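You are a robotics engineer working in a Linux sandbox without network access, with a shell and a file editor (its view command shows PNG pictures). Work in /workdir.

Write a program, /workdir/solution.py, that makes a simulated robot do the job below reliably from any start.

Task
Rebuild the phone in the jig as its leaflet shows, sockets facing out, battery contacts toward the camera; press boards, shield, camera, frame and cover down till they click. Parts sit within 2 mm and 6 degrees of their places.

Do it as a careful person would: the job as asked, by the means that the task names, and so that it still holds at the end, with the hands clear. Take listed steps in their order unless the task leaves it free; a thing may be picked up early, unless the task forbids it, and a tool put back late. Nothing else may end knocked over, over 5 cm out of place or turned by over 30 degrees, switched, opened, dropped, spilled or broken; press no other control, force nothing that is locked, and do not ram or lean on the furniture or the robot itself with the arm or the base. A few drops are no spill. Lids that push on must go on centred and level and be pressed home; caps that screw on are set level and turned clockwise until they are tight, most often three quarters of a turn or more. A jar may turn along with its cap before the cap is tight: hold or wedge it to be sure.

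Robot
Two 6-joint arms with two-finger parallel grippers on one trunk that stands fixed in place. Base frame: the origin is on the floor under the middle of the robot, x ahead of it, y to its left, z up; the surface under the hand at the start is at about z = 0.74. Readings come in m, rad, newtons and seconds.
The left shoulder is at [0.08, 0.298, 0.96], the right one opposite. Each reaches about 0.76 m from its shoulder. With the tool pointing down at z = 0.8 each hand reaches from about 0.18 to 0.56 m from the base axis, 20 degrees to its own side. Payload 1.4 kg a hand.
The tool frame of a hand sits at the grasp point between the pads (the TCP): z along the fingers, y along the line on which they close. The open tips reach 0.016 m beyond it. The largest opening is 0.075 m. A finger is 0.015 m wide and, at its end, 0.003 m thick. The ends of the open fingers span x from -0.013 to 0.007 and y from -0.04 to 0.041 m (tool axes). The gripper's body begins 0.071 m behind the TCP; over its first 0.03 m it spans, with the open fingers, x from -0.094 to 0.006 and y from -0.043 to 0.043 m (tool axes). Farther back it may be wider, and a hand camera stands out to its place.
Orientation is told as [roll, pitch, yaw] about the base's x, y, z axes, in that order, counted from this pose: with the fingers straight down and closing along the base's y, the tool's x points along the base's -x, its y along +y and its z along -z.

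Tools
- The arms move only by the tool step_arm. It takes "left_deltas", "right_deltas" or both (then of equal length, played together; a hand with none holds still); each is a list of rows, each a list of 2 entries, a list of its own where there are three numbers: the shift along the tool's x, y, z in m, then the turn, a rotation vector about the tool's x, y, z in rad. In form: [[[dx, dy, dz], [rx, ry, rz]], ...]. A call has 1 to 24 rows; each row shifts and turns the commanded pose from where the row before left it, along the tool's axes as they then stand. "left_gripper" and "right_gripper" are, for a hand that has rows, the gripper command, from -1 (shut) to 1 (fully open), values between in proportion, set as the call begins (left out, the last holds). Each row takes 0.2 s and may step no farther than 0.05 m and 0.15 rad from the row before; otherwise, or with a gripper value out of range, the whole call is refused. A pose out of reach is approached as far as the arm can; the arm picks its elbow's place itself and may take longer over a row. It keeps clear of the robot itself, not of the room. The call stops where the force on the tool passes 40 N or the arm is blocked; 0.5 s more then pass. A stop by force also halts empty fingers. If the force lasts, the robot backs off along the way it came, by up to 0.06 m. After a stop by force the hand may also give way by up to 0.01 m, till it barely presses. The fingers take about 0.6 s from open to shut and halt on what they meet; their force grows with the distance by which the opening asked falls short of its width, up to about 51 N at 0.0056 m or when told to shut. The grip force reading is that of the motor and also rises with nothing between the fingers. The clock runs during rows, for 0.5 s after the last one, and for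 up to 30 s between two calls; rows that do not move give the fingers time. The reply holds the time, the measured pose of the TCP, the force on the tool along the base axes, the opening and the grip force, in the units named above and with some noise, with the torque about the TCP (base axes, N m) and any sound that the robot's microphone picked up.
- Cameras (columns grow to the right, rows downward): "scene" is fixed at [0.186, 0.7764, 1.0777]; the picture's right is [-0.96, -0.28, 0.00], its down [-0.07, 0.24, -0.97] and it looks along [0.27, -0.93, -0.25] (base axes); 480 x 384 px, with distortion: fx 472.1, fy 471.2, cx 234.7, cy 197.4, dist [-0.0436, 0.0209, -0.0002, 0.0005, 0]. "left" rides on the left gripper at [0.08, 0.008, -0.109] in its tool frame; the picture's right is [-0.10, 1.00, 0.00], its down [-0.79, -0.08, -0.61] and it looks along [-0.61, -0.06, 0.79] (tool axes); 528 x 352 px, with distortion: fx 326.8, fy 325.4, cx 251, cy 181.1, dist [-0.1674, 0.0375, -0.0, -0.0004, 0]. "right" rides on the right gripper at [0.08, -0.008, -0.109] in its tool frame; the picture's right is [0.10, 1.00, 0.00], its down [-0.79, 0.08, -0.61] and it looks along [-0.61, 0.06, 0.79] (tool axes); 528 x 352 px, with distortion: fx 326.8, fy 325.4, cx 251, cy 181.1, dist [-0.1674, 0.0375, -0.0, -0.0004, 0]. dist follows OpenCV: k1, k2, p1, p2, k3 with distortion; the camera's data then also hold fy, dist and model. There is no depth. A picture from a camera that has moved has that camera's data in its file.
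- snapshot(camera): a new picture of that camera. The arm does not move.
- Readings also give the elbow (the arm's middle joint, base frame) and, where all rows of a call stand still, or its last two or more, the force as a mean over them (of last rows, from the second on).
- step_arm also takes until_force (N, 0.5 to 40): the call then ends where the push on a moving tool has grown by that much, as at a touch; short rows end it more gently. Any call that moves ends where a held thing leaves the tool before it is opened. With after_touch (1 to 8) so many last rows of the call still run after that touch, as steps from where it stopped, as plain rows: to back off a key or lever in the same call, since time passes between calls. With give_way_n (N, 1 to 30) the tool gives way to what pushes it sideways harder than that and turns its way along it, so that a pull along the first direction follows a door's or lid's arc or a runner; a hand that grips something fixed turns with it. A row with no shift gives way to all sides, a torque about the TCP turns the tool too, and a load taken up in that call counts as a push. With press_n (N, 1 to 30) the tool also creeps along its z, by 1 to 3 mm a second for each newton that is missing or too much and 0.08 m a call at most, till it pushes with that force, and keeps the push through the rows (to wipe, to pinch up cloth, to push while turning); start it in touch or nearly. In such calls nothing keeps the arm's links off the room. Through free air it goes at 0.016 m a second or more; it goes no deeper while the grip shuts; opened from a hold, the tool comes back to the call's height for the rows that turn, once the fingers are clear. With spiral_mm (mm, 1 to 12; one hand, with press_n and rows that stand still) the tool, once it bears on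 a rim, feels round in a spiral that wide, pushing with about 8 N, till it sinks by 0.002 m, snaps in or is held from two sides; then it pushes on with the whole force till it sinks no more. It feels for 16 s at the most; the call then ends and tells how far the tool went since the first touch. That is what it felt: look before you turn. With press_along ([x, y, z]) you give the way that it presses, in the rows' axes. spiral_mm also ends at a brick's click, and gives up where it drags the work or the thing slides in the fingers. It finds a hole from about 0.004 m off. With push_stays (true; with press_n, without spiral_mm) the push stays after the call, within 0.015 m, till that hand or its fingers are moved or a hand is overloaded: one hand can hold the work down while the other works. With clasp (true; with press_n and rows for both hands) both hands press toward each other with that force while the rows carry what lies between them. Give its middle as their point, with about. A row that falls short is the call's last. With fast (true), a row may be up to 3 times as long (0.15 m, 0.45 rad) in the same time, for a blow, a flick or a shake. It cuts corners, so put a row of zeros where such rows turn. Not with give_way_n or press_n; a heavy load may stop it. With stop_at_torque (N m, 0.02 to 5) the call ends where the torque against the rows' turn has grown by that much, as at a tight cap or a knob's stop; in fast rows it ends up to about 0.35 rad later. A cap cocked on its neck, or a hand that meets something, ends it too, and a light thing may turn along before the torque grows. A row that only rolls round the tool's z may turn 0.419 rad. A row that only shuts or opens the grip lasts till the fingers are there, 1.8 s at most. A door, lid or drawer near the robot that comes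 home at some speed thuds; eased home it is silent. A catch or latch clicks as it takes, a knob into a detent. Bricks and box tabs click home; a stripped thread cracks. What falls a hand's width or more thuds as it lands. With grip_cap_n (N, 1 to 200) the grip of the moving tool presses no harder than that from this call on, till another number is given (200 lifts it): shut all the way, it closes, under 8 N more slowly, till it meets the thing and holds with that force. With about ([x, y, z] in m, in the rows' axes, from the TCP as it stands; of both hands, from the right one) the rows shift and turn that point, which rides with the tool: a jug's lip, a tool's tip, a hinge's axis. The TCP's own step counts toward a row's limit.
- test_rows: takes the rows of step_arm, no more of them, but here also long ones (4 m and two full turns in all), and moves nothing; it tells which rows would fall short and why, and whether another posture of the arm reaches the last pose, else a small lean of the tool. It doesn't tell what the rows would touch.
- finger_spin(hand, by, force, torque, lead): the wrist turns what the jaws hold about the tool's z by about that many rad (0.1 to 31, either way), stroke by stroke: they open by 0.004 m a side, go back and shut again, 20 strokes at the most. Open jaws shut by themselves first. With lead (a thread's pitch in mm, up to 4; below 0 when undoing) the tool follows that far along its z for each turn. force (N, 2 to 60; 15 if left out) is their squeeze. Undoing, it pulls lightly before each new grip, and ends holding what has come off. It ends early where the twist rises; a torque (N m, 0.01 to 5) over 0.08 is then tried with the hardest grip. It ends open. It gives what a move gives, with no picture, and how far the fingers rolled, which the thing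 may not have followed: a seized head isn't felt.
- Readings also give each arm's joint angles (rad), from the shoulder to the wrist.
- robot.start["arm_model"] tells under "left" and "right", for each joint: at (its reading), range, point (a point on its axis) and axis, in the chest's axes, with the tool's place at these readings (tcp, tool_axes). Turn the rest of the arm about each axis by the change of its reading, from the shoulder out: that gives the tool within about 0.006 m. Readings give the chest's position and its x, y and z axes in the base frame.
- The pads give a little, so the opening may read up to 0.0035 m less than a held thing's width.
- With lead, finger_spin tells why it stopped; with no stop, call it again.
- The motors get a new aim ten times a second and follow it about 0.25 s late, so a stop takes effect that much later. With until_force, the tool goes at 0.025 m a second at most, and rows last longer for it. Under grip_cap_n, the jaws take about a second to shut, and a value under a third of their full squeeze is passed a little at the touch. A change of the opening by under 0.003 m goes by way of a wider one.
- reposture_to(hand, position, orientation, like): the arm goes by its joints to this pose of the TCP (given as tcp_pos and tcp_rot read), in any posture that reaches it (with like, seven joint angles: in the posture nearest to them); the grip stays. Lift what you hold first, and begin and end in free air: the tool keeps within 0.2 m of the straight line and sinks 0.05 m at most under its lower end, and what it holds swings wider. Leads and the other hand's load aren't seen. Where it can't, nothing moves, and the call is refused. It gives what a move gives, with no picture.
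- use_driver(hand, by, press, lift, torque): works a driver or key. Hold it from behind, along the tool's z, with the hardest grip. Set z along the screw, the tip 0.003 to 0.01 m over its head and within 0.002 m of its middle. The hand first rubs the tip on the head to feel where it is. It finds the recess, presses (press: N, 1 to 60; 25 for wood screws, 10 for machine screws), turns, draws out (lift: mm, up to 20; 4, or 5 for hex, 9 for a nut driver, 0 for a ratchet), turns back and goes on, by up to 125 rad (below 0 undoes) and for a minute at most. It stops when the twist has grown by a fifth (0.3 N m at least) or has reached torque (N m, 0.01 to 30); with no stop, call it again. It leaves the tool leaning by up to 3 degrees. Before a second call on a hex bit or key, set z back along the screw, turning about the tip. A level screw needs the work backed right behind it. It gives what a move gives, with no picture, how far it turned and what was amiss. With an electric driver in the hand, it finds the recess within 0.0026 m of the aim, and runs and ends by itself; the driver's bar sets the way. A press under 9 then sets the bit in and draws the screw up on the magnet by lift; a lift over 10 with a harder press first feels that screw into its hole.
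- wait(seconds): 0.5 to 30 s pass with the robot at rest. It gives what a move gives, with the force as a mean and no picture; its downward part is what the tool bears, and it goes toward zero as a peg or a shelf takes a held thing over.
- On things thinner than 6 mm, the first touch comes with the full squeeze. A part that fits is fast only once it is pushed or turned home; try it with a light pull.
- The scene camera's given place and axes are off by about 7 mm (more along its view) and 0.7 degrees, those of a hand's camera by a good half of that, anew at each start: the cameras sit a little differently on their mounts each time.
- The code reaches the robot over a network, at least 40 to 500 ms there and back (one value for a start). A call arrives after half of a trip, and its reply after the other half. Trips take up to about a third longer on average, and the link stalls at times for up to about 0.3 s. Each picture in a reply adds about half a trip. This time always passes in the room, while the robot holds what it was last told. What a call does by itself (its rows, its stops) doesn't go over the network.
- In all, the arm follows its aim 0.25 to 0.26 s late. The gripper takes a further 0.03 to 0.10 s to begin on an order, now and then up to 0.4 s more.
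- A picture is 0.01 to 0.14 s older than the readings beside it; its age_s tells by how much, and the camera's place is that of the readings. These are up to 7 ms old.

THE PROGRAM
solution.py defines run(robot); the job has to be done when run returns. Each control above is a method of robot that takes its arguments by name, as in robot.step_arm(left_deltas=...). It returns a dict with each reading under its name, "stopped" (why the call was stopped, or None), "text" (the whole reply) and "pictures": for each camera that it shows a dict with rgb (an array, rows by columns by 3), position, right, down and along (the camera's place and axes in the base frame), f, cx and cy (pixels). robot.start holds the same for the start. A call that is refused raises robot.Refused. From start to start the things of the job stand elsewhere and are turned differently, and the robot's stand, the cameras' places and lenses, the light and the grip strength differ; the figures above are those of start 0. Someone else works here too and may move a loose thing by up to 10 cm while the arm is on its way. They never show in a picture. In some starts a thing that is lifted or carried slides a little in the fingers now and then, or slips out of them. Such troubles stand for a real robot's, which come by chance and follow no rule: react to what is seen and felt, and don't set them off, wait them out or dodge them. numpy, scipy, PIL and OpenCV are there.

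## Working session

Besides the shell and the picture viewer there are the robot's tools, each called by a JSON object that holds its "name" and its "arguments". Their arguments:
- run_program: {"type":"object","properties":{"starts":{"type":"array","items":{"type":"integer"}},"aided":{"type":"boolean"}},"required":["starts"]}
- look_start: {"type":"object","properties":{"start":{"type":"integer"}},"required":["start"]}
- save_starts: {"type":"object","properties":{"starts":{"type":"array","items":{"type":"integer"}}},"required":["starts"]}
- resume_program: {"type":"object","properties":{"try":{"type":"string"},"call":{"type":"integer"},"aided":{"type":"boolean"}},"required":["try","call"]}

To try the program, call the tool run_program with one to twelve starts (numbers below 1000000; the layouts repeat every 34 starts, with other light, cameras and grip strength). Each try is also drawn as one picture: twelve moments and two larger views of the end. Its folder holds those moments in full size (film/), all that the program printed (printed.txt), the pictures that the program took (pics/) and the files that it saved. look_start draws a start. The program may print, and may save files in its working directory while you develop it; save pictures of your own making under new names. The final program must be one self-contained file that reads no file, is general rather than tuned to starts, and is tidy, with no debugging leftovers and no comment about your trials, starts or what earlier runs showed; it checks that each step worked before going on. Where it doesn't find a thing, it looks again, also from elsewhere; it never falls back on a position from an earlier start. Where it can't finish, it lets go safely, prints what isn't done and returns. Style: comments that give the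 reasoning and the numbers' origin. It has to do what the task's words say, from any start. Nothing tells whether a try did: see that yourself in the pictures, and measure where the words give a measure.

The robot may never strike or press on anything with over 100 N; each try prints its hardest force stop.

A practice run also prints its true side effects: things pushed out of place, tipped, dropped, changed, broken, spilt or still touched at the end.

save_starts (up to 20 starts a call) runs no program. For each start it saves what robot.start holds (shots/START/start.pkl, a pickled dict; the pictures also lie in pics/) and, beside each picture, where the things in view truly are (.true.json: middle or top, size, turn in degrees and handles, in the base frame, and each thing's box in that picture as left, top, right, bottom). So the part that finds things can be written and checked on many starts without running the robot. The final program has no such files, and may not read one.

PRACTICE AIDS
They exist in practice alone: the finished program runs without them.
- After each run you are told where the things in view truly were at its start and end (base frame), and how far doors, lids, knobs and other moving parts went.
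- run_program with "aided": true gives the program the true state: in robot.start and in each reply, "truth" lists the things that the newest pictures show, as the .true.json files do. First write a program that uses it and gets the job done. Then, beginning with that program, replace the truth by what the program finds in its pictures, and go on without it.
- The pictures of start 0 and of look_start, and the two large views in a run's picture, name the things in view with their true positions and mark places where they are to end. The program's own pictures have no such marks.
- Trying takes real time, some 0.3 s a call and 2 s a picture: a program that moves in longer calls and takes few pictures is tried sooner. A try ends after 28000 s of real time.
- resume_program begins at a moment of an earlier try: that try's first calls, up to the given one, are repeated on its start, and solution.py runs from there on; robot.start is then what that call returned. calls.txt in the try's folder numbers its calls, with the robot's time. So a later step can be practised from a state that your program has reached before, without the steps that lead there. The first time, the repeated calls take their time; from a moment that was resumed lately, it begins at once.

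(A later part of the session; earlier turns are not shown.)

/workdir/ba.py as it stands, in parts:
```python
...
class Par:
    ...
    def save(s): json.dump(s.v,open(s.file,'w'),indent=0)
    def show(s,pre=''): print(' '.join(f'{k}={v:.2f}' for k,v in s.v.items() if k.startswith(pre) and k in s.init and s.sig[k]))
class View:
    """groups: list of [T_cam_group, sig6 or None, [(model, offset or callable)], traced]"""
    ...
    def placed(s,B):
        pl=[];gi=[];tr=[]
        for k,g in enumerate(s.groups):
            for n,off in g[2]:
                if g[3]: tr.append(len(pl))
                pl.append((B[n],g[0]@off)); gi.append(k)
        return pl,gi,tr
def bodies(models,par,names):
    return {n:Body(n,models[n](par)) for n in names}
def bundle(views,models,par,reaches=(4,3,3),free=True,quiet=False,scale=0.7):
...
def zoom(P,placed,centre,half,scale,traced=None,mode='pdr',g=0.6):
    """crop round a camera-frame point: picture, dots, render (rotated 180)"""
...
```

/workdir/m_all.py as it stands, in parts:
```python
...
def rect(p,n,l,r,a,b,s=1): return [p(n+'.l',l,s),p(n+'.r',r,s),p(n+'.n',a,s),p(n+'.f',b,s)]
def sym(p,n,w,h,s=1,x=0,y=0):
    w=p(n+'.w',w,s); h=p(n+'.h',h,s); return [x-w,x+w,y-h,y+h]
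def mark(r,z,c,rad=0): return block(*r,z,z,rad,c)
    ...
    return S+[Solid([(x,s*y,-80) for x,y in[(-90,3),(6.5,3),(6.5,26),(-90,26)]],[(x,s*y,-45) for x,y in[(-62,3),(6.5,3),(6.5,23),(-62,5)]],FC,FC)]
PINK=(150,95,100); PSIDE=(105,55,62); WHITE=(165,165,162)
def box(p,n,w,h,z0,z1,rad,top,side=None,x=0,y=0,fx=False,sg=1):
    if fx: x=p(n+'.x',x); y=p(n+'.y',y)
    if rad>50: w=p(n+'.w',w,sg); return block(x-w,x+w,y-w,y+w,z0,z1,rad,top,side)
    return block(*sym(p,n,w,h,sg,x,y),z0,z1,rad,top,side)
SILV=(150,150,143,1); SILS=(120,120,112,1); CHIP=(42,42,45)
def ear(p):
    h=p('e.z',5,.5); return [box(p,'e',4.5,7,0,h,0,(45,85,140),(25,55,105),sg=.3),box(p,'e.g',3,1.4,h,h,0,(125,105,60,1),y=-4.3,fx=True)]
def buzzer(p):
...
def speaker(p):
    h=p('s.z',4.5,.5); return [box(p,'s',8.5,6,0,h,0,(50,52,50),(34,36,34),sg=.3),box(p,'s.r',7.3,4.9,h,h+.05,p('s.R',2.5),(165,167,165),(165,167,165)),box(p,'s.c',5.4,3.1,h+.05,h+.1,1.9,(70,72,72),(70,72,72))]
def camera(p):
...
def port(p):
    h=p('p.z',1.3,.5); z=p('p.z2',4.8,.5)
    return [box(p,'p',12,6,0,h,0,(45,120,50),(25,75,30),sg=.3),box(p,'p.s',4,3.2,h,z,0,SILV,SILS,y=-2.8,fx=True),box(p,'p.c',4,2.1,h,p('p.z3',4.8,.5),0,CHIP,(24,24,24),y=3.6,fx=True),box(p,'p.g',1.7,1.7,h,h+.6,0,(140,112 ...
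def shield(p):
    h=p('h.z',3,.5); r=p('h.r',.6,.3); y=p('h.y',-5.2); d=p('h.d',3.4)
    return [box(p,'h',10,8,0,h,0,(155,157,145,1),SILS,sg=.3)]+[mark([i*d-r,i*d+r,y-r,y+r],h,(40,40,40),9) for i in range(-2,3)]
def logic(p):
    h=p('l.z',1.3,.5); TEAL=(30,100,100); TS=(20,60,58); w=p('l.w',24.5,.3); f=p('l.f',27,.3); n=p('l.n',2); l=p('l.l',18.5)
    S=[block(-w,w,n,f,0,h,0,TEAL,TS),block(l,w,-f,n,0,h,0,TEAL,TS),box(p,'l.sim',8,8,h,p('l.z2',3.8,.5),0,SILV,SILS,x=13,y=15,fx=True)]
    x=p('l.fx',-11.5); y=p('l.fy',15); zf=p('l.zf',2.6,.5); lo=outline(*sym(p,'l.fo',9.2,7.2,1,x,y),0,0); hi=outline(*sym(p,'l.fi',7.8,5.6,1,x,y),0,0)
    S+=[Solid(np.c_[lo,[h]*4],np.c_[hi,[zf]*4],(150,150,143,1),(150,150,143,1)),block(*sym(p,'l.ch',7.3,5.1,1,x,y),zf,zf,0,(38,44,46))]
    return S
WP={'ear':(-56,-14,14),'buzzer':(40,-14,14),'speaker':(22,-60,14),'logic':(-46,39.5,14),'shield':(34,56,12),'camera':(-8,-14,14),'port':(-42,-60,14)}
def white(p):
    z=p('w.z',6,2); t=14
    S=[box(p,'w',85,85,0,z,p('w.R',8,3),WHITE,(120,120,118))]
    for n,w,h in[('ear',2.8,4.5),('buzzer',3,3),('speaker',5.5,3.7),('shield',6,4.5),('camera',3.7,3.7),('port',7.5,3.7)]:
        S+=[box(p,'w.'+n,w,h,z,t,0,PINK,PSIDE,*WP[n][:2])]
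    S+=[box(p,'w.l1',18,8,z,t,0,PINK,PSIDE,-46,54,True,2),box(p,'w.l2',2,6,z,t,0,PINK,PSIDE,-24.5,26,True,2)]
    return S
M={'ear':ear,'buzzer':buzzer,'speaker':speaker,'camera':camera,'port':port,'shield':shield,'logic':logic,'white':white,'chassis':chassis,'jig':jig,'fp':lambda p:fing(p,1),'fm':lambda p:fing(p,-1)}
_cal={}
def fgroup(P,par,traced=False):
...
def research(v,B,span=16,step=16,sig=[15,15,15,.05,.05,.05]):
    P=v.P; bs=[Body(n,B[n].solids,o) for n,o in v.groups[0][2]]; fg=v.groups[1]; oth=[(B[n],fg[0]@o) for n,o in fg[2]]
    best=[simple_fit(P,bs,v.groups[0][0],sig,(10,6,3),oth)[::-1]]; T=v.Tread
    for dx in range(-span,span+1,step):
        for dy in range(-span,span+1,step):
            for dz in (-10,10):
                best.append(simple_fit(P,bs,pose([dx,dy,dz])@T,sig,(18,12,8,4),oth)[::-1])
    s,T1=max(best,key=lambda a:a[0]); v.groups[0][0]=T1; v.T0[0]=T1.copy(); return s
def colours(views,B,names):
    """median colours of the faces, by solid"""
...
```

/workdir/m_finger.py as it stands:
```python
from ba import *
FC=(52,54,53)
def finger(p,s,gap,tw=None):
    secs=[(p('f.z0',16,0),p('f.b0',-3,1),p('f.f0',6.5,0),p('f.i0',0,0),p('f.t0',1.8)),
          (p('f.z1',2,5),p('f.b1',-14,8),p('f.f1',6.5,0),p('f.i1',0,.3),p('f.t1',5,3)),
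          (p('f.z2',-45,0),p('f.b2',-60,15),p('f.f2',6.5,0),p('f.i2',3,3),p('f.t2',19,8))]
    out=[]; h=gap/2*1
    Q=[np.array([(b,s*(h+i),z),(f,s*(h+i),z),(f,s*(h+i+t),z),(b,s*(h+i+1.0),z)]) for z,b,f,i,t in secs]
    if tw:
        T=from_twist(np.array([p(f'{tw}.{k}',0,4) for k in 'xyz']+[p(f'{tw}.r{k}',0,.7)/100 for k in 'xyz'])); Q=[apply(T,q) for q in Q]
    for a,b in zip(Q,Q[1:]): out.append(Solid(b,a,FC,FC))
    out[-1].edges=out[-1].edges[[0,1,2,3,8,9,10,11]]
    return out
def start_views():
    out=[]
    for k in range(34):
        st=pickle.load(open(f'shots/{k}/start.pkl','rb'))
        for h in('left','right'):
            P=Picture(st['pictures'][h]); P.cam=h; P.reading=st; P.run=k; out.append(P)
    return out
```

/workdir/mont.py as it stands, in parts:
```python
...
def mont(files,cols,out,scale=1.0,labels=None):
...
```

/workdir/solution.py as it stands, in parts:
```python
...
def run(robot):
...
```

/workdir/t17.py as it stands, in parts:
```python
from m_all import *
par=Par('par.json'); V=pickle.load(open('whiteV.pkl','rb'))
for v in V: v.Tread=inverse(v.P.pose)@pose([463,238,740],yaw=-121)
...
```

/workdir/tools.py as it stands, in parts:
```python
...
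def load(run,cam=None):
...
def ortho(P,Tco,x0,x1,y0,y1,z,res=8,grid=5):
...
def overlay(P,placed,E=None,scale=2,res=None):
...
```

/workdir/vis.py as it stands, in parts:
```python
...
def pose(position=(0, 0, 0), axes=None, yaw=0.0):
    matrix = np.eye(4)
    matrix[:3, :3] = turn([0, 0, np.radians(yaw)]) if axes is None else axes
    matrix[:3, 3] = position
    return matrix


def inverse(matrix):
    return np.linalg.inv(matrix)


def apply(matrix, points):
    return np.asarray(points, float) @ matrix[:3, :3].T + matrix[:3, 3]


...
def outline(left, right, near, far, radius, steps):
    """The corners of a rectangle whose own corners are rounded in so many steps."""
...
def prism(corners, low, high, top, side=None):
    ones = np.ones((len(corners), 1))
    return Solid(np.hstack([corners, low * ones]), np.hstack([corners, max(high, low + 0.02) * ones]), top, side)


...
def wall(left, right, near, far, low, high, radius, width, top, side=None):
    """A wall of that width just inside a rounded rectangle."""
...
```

View /workdir/v/a.png

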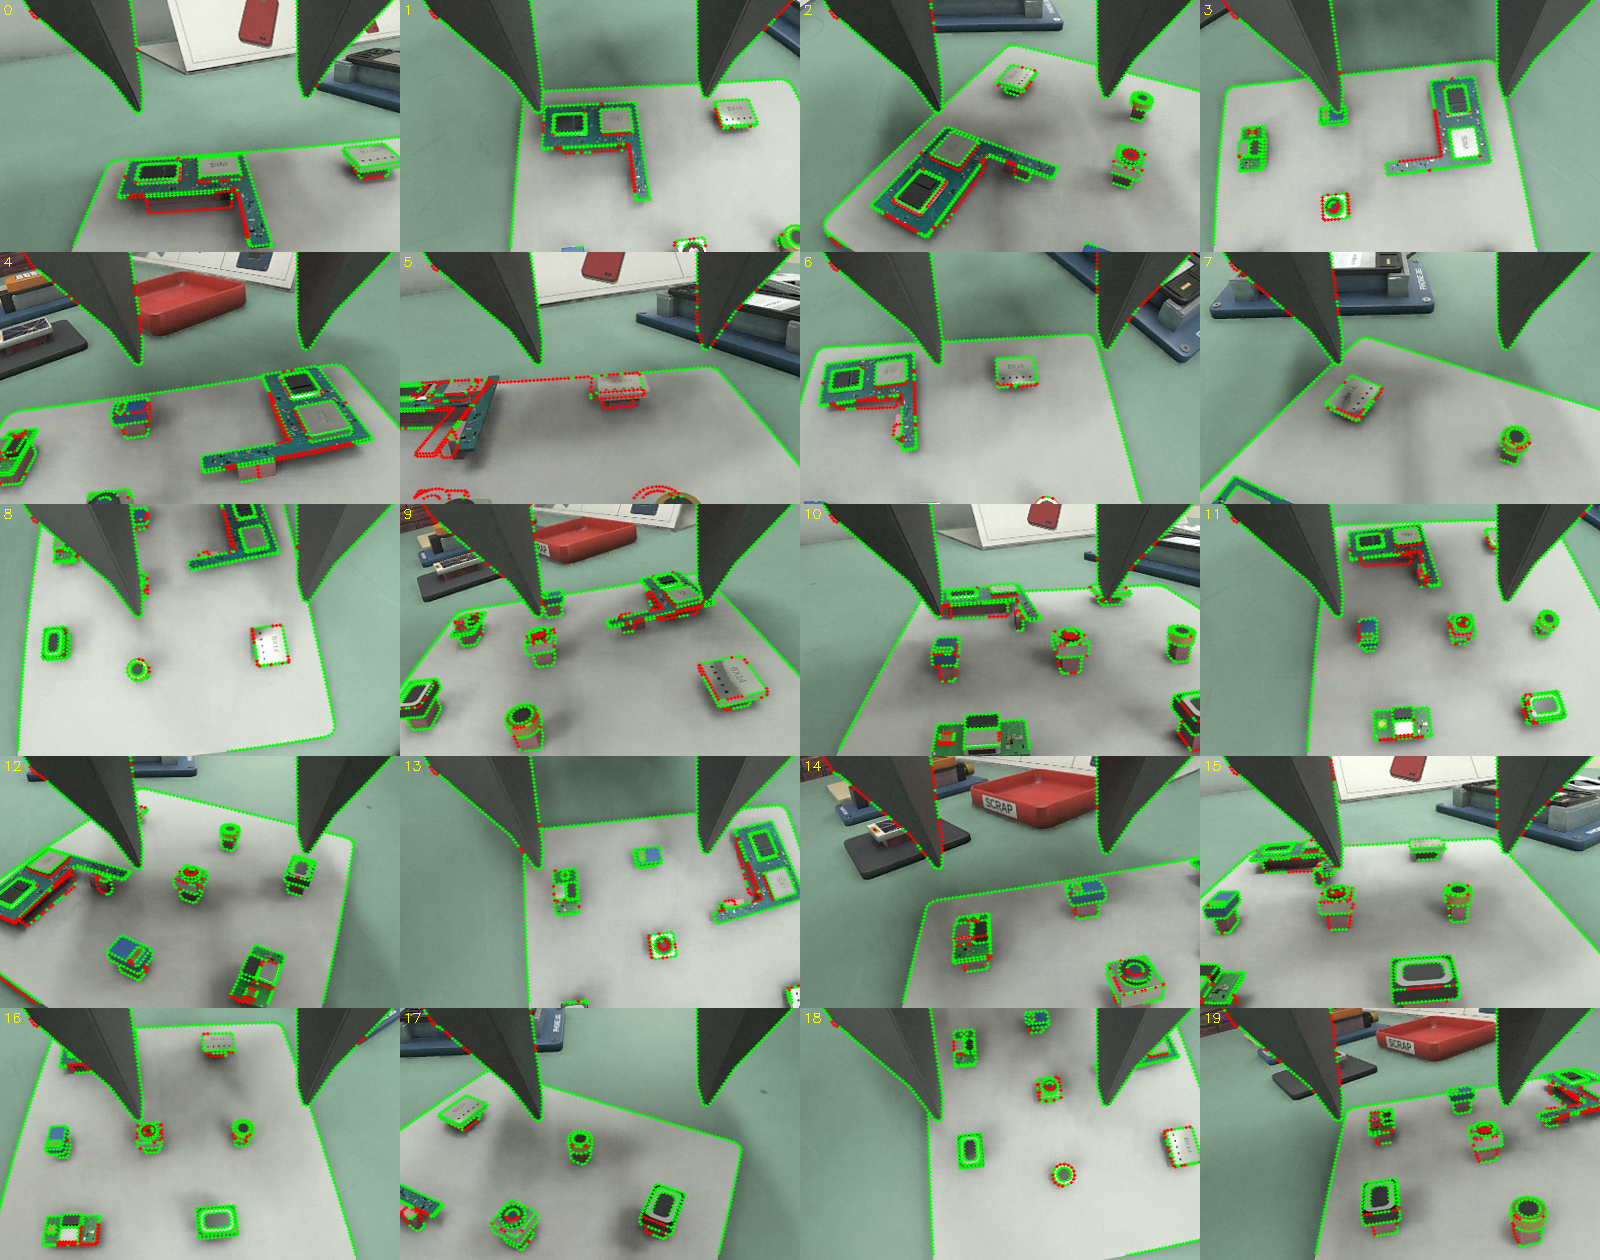

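```bash
cd /workdir; python - <<'E'
s=open('m_all.py').read()
s=s.replace("[mark([i*d-r,i*d+r,y-r,y+r],h,(40,40,40),9) for i in range(-2,3)]","[mark([i*d-r,i*d+r,y-r,y+r],h,(40,40,40)) for i in range(-2,3)]")
s=s.replace("TEAL=(30,100,100); TS=(20,60,58)","TEAL=(38,88,86); TS=(25,48,44)").replace("(45,85,140),(25,55,105)","(42,76,125),(33,50,80)").replace("PINK=(150,95,100); PSIDE=(105,55,62)","PINK=(165,110,118); PSIDE=(85,56,58)").replace("(120,120,118))]","(95,98,92))]").replace("SILV=(150,150,143,1); SILS=(120,120,112,1); CHIP=(42,42,45)","SILV=(130,132,122,1); SILS=(105,106,96,1); CHIP=(42,43,42)").replace("(70,72,72),(70,72,72)","(55,57,58),(55,57,58)").replace("(45,120,50),(25,75,30)","(42,110,52),(30,66,33)").replace("(140,112,60)","(115,95,48)")
s=s.replace("box(p,'w.l1',18,8,z,t,0,PINK,PSIDE,-46,54,True,2),box(p,'w.l2',2,6,z,t,0,PINK,PSIDE,-24.5,26,True,2)","box(p,'w.l1',17,8.3,z,t,0,PINK,PSIDE,-46,54,True,.5),box(p,'w.l2',2,6,z,t,0,PINK,PSIDE,-24.5,26,True,.5)")
s=s.replace("lo=outline(*sym(p,'l.fo',9.2,7.2,1,x,y),0,0); hi=outline(*sym(p,'l.fi',7.8,5.6,1,x,y),0,0)","lo=outline(*sym(p,'l.fo',9.2,7.2,.5,x,y),0,0); hi=outline(*sym(p,'l.fi',8.2,6.1,.3,x,y),0,0)")
s+='''
def shifted(n):
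    def f(p):
        S=M[n](p); d=np.array([p(f'o.{n}.x',0,.5),p(f'o.{n}.y',0,.5),0])
        for s in S:
            s.corners=s.corners+d; s.edges=s.edges+d; s.planes=s.planes.copy(); s.planes[:,3]-=s.planes[:,:3]@d
        return S
    return f
'''
open('m_all.py','w').write(s)
import json
v=json.load(open('par.json')); json.dump({k:x for k,x in v.items() if not k.startswith(('w.l','l.f','p.','h.'))},open('par.json','w'))
E
cat > t18.py <<'E'
from m_all import *
par=Par('par.json'); V=pickle.load(open('whiteV2.pkl','rb')); V=V[:5]+V[6:]
M2=dict(M); M2.update({n:shifted(n) for n in WP})
B=bundle(V,M2,par,(4,4,3,3,2.5,2.5),scale=.5); par.save()
for n in 'ebsmphlwo': par.show(n+'.')
pickle.dump(V,open('whiteV3.pkl','wb'))
def z(i,n,h,s): 
    v=V[i]; return zoom(v.P,v.placed(B)[0],apply(v.groups[0][0],np.add(WP[n],(0,8*(n=='logic'),2))),h,s)
mont([z(9,'port',(52,34),2.5),z(11,'port',(42,28),3.1),z(13,'camera',(42,28),3.1),z(8,'shield',(42,28),3.1),z(13,'ear',(32,22),4),z(14,'shield',(32,22),4),z(0,'logic',(87,50),1.5),z(2,'logic',(87,60),1.5)],2,'v/a.png')
E
time python t18.py
```

```text
R 4 q 0.608 rms 0.171
R 4 q 0.621 rms 0.168
R 3 q 0.629 rms 0.166
R 3 q 0.628 rms 0.166
R 2.5 q 0.630 rms 0.165
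R 2.5 q 0.630 rms 0.165
e.z=4.77 e.w=4.39 e.h=6.89 e.g.x=-0.38 e.g.y=-3.42 e.g.w=3.38 e.g.h=1.58
b.z=4.32 b.w=5.40 b.z2=4.83 b.d.w=3.50
s.z=4.61 s.w=8.36 s.h=6.08 s.R=2.61 s.r.w=7.34 s.r.h=5.10 s.c.w=5.57 s.c.h=3.35
m.z=5.25 m.z2=7.19 m.w=5.89 m.h=5.86 m.l.w=4.36 m.g.w=2.24
p.z=1.18 p.z2=4.36 p.w=12.00 p.h=6.22 p.s.x=0.48 p.s.y=-2.91 p.s.w=4.19 p.s.h=3.07 p.z3=4.01 p.c.x=0.48 p.c.y=3.47 p.c.w=4.43 p.c.h=2.66 p.g.x=-8.98 p.g.y=0.11 p.g.w=2.03 p.g.h=1.77
h.z=2.66 h.r=0.40 h.y=-4.36 h.d=3.48 h.w=10.16 h.h=8.20
l.z=0.97 l.w=24.57 l.n=1.90 l.l=18.34 l.z2=3.62 l.sim.x=12.96 l.sim.y=14.60 l.sim.w=7.92 l.sim.h=6.93 l.zf=2.62 l.ch.w=7.64 l.ch.h=5.60 l.f=27.09 l.fx=-11.07 l.fy=14.69 l.fo.w=8.12 l.fo.h=5.82 l.fi.w=8.48 l.fi.h=5.97
w.z=5.64 w.R=5.64 w.w=84.49 w.h=84.52 w.ear.w=2.66 w.ear.h=4.50 w.buzzer.w=3.16 w.buzzer.h=3.46 w.speaker.w=5.64 w.speaker.h=3.97 w.shield.w=6.08 w.shield.h=4.58 w.camera.w=3.67 w.camera.h=3.89 w.port.w=8.19 w.port.h=3.93 w.l1.x=-46.32 w.l1.y=51.77 w.l1.w=16.95 w.l1.h=8.91 w.l2.x=-24.59 w.l2.y=28.85 w.l2.w=1.78 w.l2.h=5.77
o.buzzer.x=-0.06 o.buzzer.y=0.02 o.camera.x=0.04 o.camera.y=0.01 o.ear.x=0.10 o.ear.y=-0.03 o.logic.x=0.10 o.logic.y=0.02 o.port.x=0.10 o.port.y=0.03 o.shield.x=-0.03 o.shield.y=-0.11 o.speaker.x=0.03 o.speaker.y=0.06
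real	0m7.434s
user	0m13.149s
sys	0m0.275s
```

View /workdir/v/a.png

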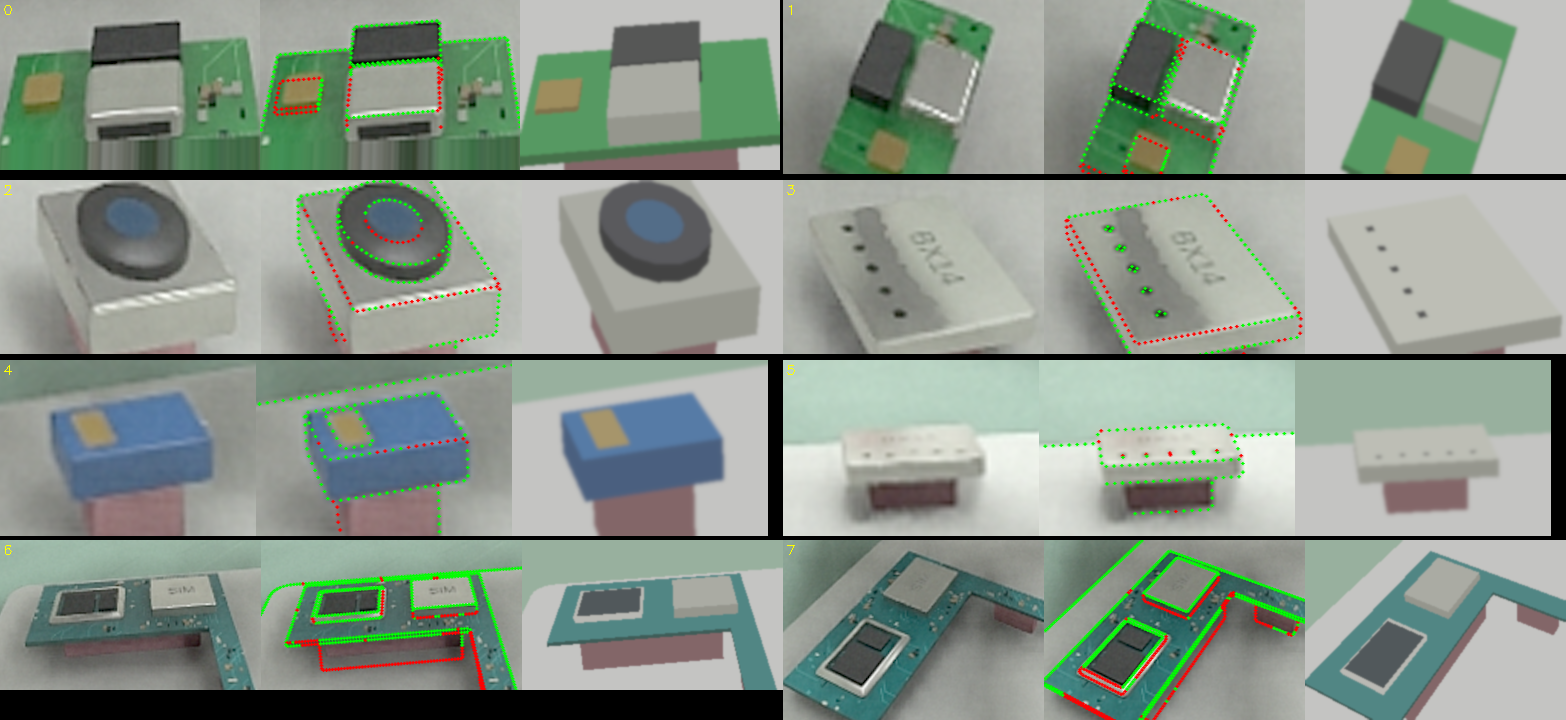

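```bash
cd /workdir; cat > t19.py <<'E'
from m_all import *
Ps=load('007_start30')[:25]
mont([cv2.rotate(gam(P.rgb,0.8),cv2.ROTATE_180)[100:,60:460] for P in Ps[:20]],4,'v/a.png')
for r in ['007_start30','007_start28']:
    Ps=load(r); print(len(Ps)); 
    for n in ['grey parts board','red back cover','white middle frame','slim black battery']: print(n,[(i,P.truth[n]['centre'],P.truth[n]['yaw']) for i,P in enumerate(Ps) if n in P.truth and (i==0 or n not in Ps[i-1].truth or P.truth[n]['centre']!=Ps[i-1].truth[n]['centre'])])
E
python t19.py
```

```text
33
grey parts board [(0, [0.484, -0.064, 0.749], -72.0)]
red back cover [(0, [0.522, -0.1, 0.755], -72.0), (8, [0.531, -0.104, 0.755], -70.0)]
white middle frame [(0, [0.495, -0.012, 0.755], -72.0)]
slim black battery [(0, [0.412, -0.088, 0.757], 18.0)]
39
grey parts board [(0, [0.505, -0.277, 0.749], -73.0)]
red back cover [(0, [0.542, -0.314, 0.755], -73.0)]
white middle frame [(0, [0.517, -0.225, 0.755], -73.0)]
slim black battery [(0, [0.432, -0.299, 0.757], 17.0)]
```

View /workdir/v/a.png

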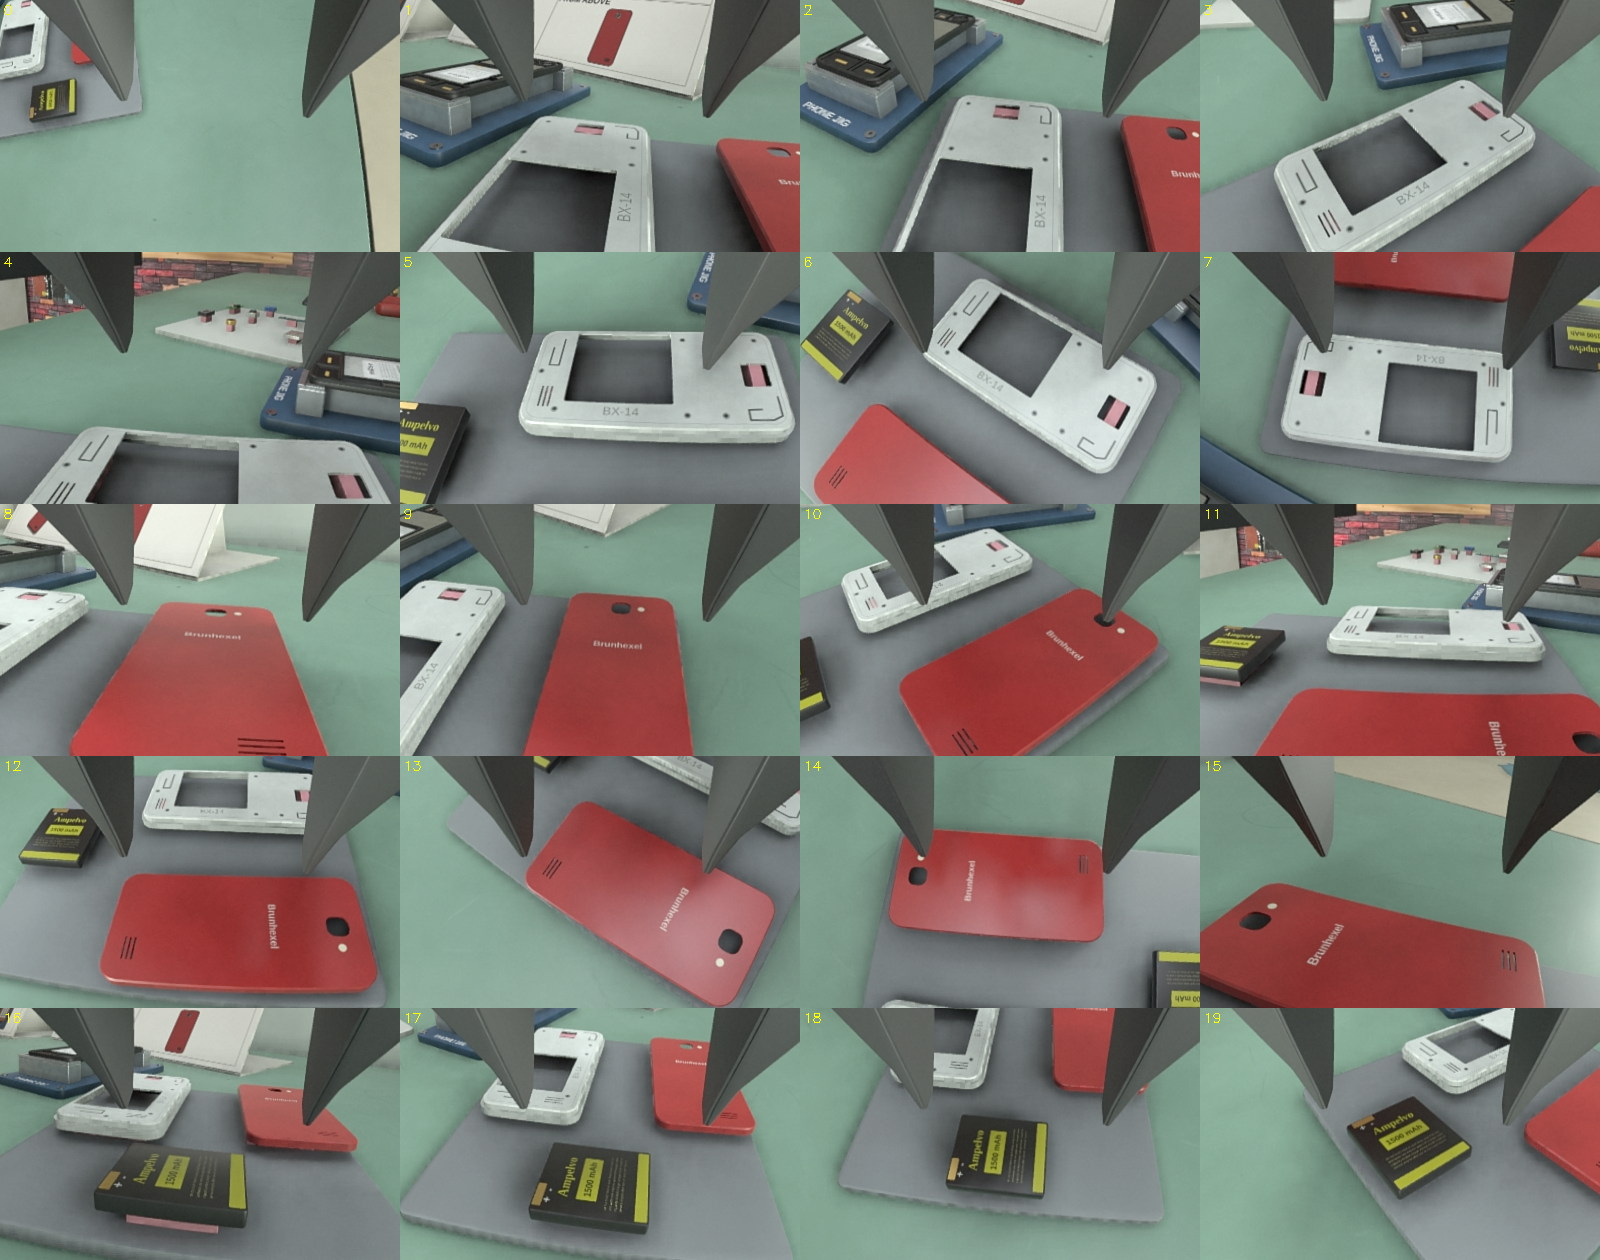

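```bash
cd /workdir; cat > t20.py <<'E'
from m_all import *
Ps=load('007_start30')[:25]
def c(i,x,y,w=130,h=90,s=4):
    x=x%400+60; y=y%252+100
    im=cv2.rotate(gam(Ps[i].rgb,0.9),cv2.ROTATE_180); im=cv2.copyMakeBorder(im,100,100,100,100,0)
    return cv2.resize(im[100+y-h//2:100+y+h//2,100+x-w//2:100+x+w//2],None,fx=s,fy=s,interpolation=cv2.INTER_CUBIC)
mont([c(5,570,400),c(5,750,400),c(16,120,1100),c(16,300,1120),c(24,120,140),c(11,1380,640),c(12,150,950),c(16,170,1190,170,118,3),c(4,140,460)],3,'v/a.png')
E
python t20.py
```

```text
(no output)
```

View /workdir/v/a.png

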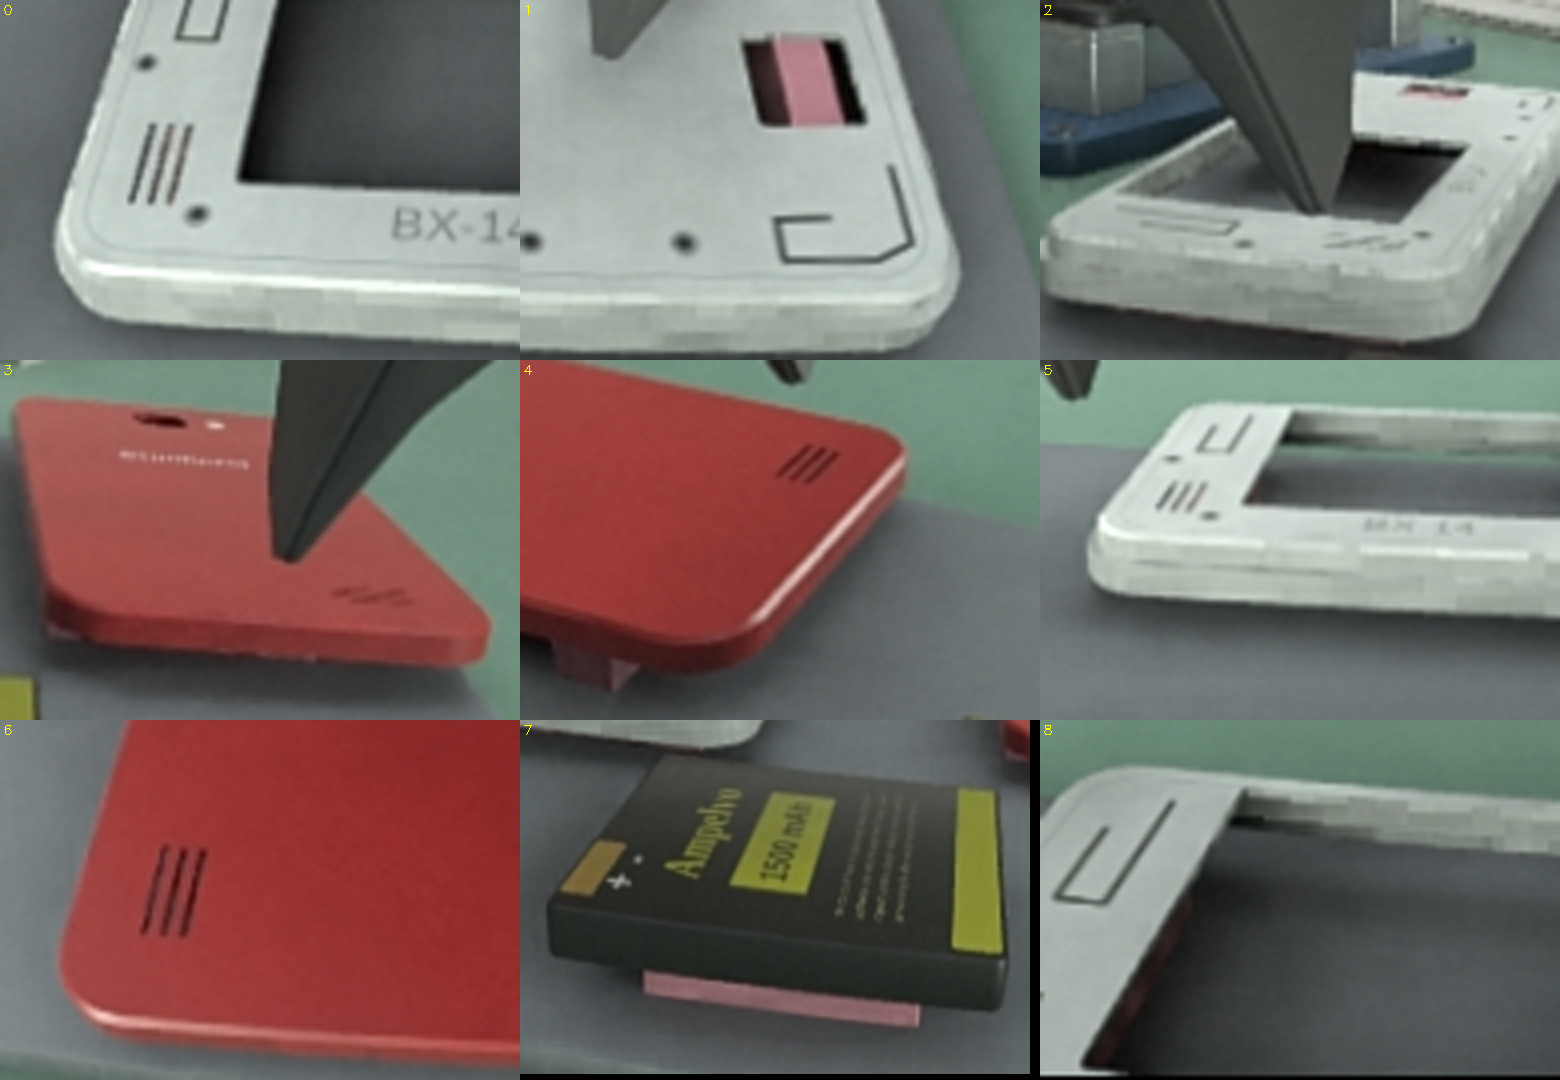

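```bash
cd /workdir; python - <<'E'
s=open('m_all.py').read()
s=s.replace("M={'ear'",'''def frame(p):
    W=(185,190,186); WS=(150,158,148); h=p('r.z',8,.5); z1=p('r.z1',4.5); t=p('r.t',.8,.3)
    o=sym(p,'r',29.5,59.5,.3); u=sym(p,'r.u',28,58,.5); R=p('r.R',9); Ru=p('r.Ru',7.5); w=rect(p,'r.win',-25,16.3,-39.2,8.2)
    S=wall(*o,0,z1,R,1.6,W,WS)+wall(*u,z1,h-t,Ru,1.2,W,WS); top=outline(*u,Ru,3)
    for lo,hi in[((-99,-99),(99,w[2])),((-99,w[3]),(99,99)),((-99,w[2]),(w[0],w[3])),((w[1],w[2]),(99,w[3]))]:
        c=np.clip(top,lo,hi); S.append(prism(c[np.sort(ConvexHull(c).vertices)] if lo[1]==-99 or hi[1]==99 else outline(c[:,0].min(),c[:,0].max(),w[2],w[3],0,0),h-t,h,W,WS))
    S+=[box(p,'r.cam',6.5,6.5,h,h,0,(70,55,58,1),x=0,y=46,fx=True)]
    return S
def cover(p):
    h=p('v.z',5,.5); RED=(150,45,45)
    return [box(p,'v',29.5,59.5,0,h,p('v.R',9),RED,(115,35,35),sg=.3),box(p,'v.cam',5.5,5.5,h,h,p('v.cR',4),(40,36,36,1),x=0,y=46,fx=True),box(p,'v.fl',2,2,h,h,99,(190,185,165),x=11,y=46,fx=True)]
def battery(p):
    h=p('y.z',6,.5); Y=(135,140,40)
    return [box(p,'y',20,23,0,h,p('y.R',1,.3),(42,42,38),(30,33,30),sg=.3),mark(rect(p,'y.s',-19,19,-22,-17.5),h,Y),mark(rect(p,'y.m',-11,11,-3.5,4.5),h,Y),mark(rect(p,'y.g',-18,-8,19,22),h,(140,112,60))]
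GP={'frame':pose((-46,27,11)),'cover':pose((46,25,12)),'battery':pose((0,-76,14),yaw=90)}
def grey(p):
    z=p('g.z',5.7,.5); return [box(p,'g',84.6,99.6,0,z,p('g.R',5.7,1),(105,108,112),(70,72,75)),box(p,'g.b',15,13,z,14,0,PINK,PSIDE,0,-76)]
M={'frame':frame,'cover':cover,'battery':battery,'grey':grey,'ear\'''')
open('m_all.py','w').write(s)
E
cat > t21.py <<'E'
from m_all import *
par=Par('par.json'); I=np.eye(4)
B=bodies(M,par,M); V=[]
for run,idx,Tb in[('007_start30',[1,2,3,5,6,7,9,10,12,13,14,16,17,18,19,20,21,22,23],pose([484,-64,740],yaw=-72)),('007_start28',[2,3,5,6,10,12,13,17,18],pose([505,-277,740],yaw=-73))]:
  Ps=load(run)
  for i in idx:
    P=Ps[i]; T=inverse(P.pose)@Tb; G=dict(GP); moved=run[-2:]=='30' and i>=8
    if moved: G['cover']=inverse(Tb)@pose([531,-104,752],yaw=-70)
    v=View(P,[[T,(20,20,20,.1,.1,.1),[('grey',I)]+list(G.items()),True],fgroup(P,par)]); v.Tread=T.copy()
    print(i,round(research(v,B,span=10,step=20),2),end=' ',flush=True)
    if moved:
        v.groups[0][2].pop(2); v.groups.append([v.groups[0][0]@G['cover'],(2,2,.5,.01,.01,.03),[('cover',I)],True]); v.T0.append(v.groups[2][0].copy())
    V.append(v)
pickle.dump(V,open('greyV.pkl','wb'))
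mont([overlay(v.P,v.placed(B)[0],scale=1)[100:,60:460] for v in V],5,'v/a.png',0.8)
E
time python t21.py
```

```text
1 0.55 2 0.47 3 0.41 5 0.16 6 0.42 7 0.44 9 0.4 10 0.29 12 0.38 13 0.28 14 0.43 16 0.33 17 0.34 18 0.38 19 0.33 20 0.41 21 0.38 22 0.34 23 0.28 2 0.57 3 0.54 5 0.42 6 0.43 10 0.52 12 0.44 13 0.42 17 0.4 18 0.42 
real	0m48.112s
user	1m31.955s
sys	0m1.169s
```

View /workdir/v/a.png

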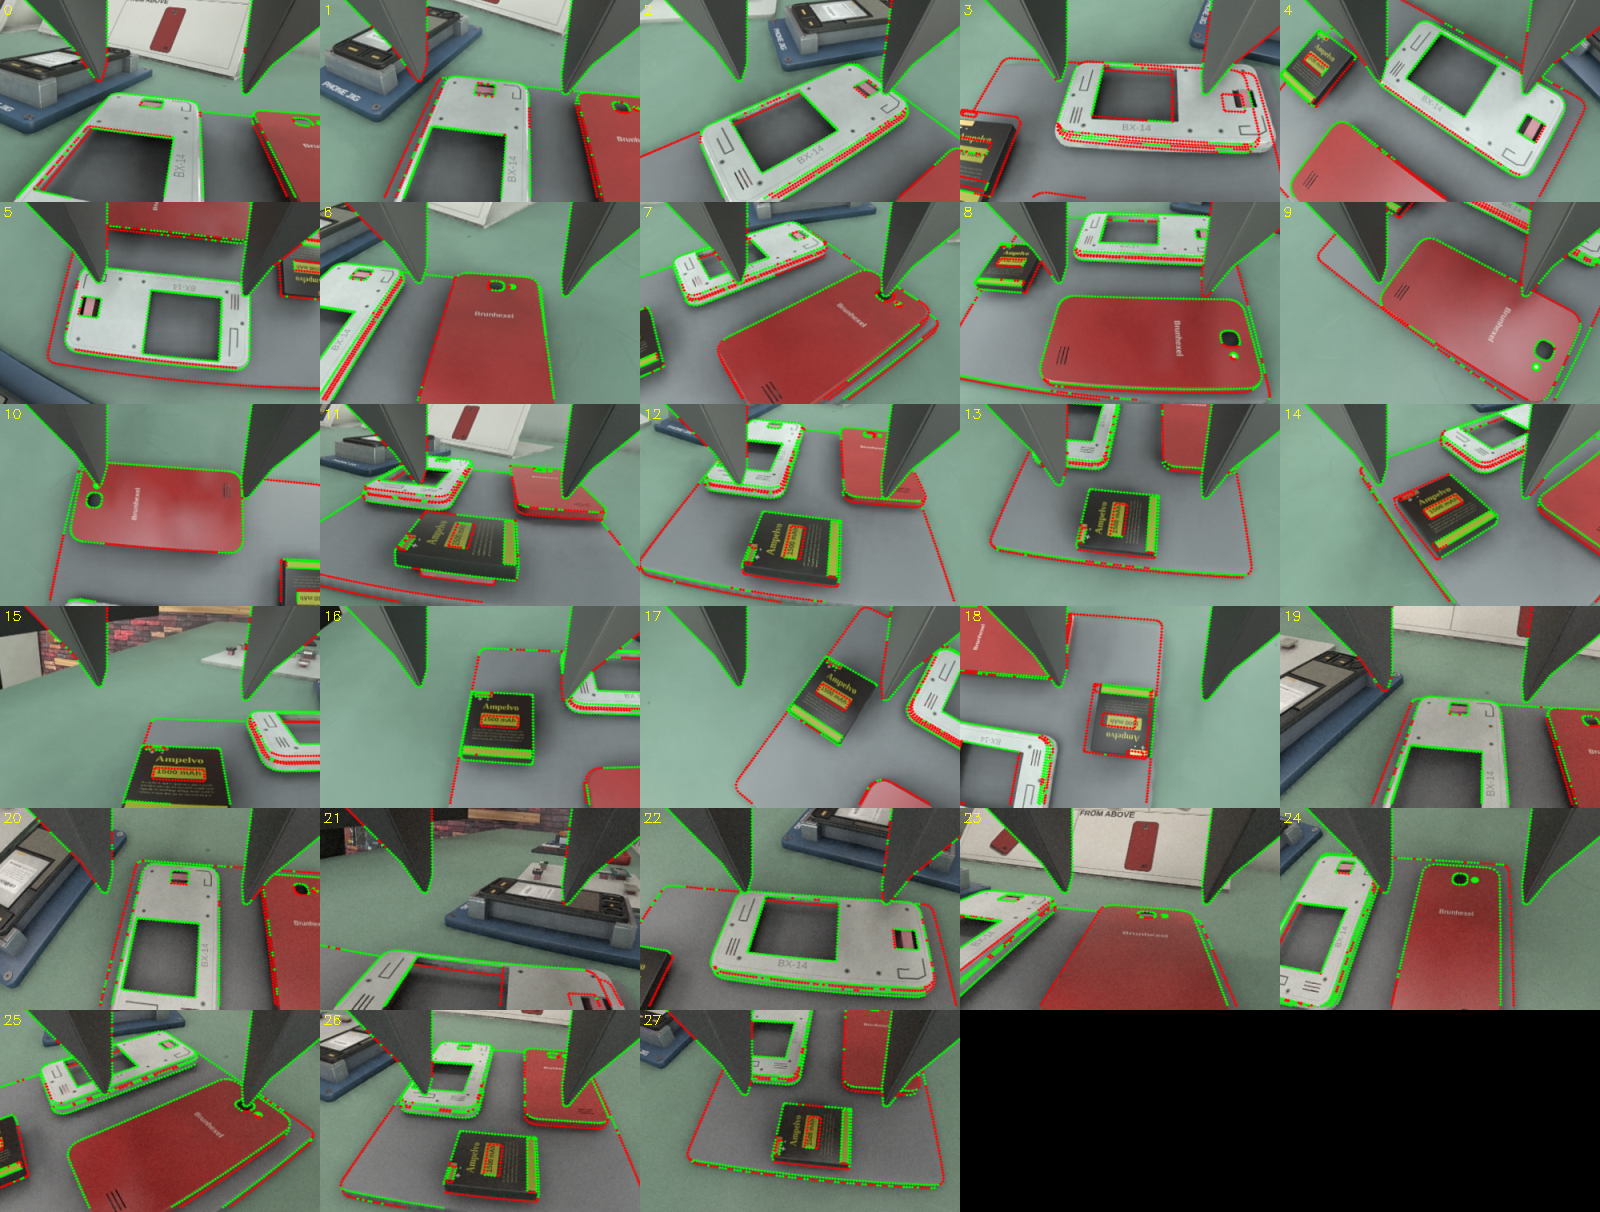

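```bash
cd /workdir; sed -i "s/(105,108,112),(70,72,75)/(105,108,112,1),(70,72,75,1)/; s/p('y.m',-11,11,-3.5,4.5)/p('y.m',-11,11,-3.5,4.5,2)/" m_all.py; cat > t22.py <<'E'
from m_all import *
par=Par('par.json'); V=pickle.load(open('greyV.pkl','rb')); V=[v for i,v in enumerate(V) if i not in(3,21)]
M2=dict(M); M2.update({n:shifted(n) for n in GP})
bundle(V,M2,par,(6,4),free=False)
B=bundle(V,M2,par,(6,5,4,4,3,3,2.5,2.5),scale=.5); par.save()
for n in 'rvygo': par.show(n+'.')
print(np.round([v.q for v in V],2))
pickle.dump(V,open('greyV2.pkl','wb'))
colours([v for v in V if v.q>.4],B,['cover','battery','grey'])
def o(i,n,z,w,h,res):
    v=V[i]; T=v.groups[2][0] if n=='cover' and len(v.groups)>2 else v.groups[0][0]@GP[n]
    return ortho(v.P,T,-w,w,-h,h,z,res=res)
mont([o(4,'frame',par.v['r.z'],33,62,7),o(7,'cover',par.v['v.z'],33,62,7),o(11,'battery',par.v['y.z'],23,26,10)],3,'v/a.png')
E
time python t22.py
```

```text
R 6 q 0.465 rms 0.338
R 4 q 0.471 rms 0.329
R 6 q 0.501 rms 0.227
R 5 q 0.512 rms 0.221
R 4 q 0.523 rms 0.214
R 4 q 0.526 rms 0.213
R 3 q 0.531 rms 0.208
R 3 q 0.531 rms 0.208
R 2.5 q 0.534 rms 0.205
R 2.5 q 0.535 rms 0.205
r.z=7.30 r.z1=4.37 r.t=0.36 r.w=29.61 r.h=59.67 r.u.w=28.14 r.u.h=58.24 r.R=8.86 r.Ru=7.25 r.win.l=-25.50 r.win.r=15.89 r.win.n=-39.14 r.win.f=8.09 r.cam.x=-0.30 r.cam.y=46.30 r.cam.w=6.56 r.cam.h=6.03
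v.z=4.17 v.R=8.98 v.w=29.41 v.h=59.53 v.cR=4.07 v.cam.x=0.14 v.cam.y=46.48 v.cam.w=5.38 v.cam.h=5.35 v.fl.x=11.21 v.fl.y=46.64 v.fl.w=1.81
y.z=5.93 y.R=0.88 y.w=19.69 y.h=22.75 y.s.l=-18.60 y.s.r=18.70 y.s.n=-22.21 y.s.f=-17.24 y.m.l=-11.52 y.m.r=11.61 y.m.n=-2.05 y.m.f=6.10 y.g.l=-17.08 y.g.r=-5.89 y.g.n=18.97 y.g.f=22.60
g.z=5.23 g.R=5.65 g.w=84.71 g.h=99.79 g.b.w=15.06 g.b.h=11.83
o.battery.x=-0.00 o.battery.y=0.02 o.cover.x=0.09 o.cover.y=0.09 o.frame.x=0.01 o.frame.y=0.01
[0.55 0.55 0.54 0.53 0.46 0.57 0.44 0.56 0.44 0.59 0.47 0.55 0.55 0.57
 0.48 0.6  0.52 0.43 0.61 0.5  0.55 0.51 0.55 0.64 0.58 0.57]
('battery', 0, 0) 18 [40. 40. 34.] g [28. 61.] model [42. 42. 38.  0.]
('battery', 0, 1) 15 [28. 29. 28.] g [19. 46.] model [30. 33. 30.  0.]
('battery', 1, 0) 17 [152. 155.  51.] g [125. 177.] model [135. 140.  40.   0.]
('battery', 2, 0) 18 [131. 136.  44.] g [116. 163.] model [135. 140.  40.   0.]
('battery', 3, 0) 17 [125. 104.  53.] g [ 85. 178.] model [140. 112.  60.   0.]
('cover', 0, 0) 24 [144.  51.  49.] g [39. 73.] model [150.  45.  45.   0.]
('cover', 0, 1) 15 [85. 34. 32.] g [20. 56.] model [115.  35.  35.   0.]
('cover', 1, 0) 21 [43. 39. 39.] g [ 13. 102.] model [40. 36. 36.  1.]
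('cover', 2, 0) 10 [190. 176. 154.] g [145. 214.] model [190. 185. 165.   0.]
('grey', 0, 0) 26 [85. 90. 92.] g [ 70. 113.] model [105. 108. 112.   1.]
('grey', 0, 1) 9 [78. 87. 84.] g [ 62. 106.] model [70. 72. 75.  1.]
('grey', 1, 1) 1 [130.  92.  94.] g [92. 92.] model [85. 56. 58.  0.]
real	0m16.291s
user	0m29.035s
sys	0m0.387s
```

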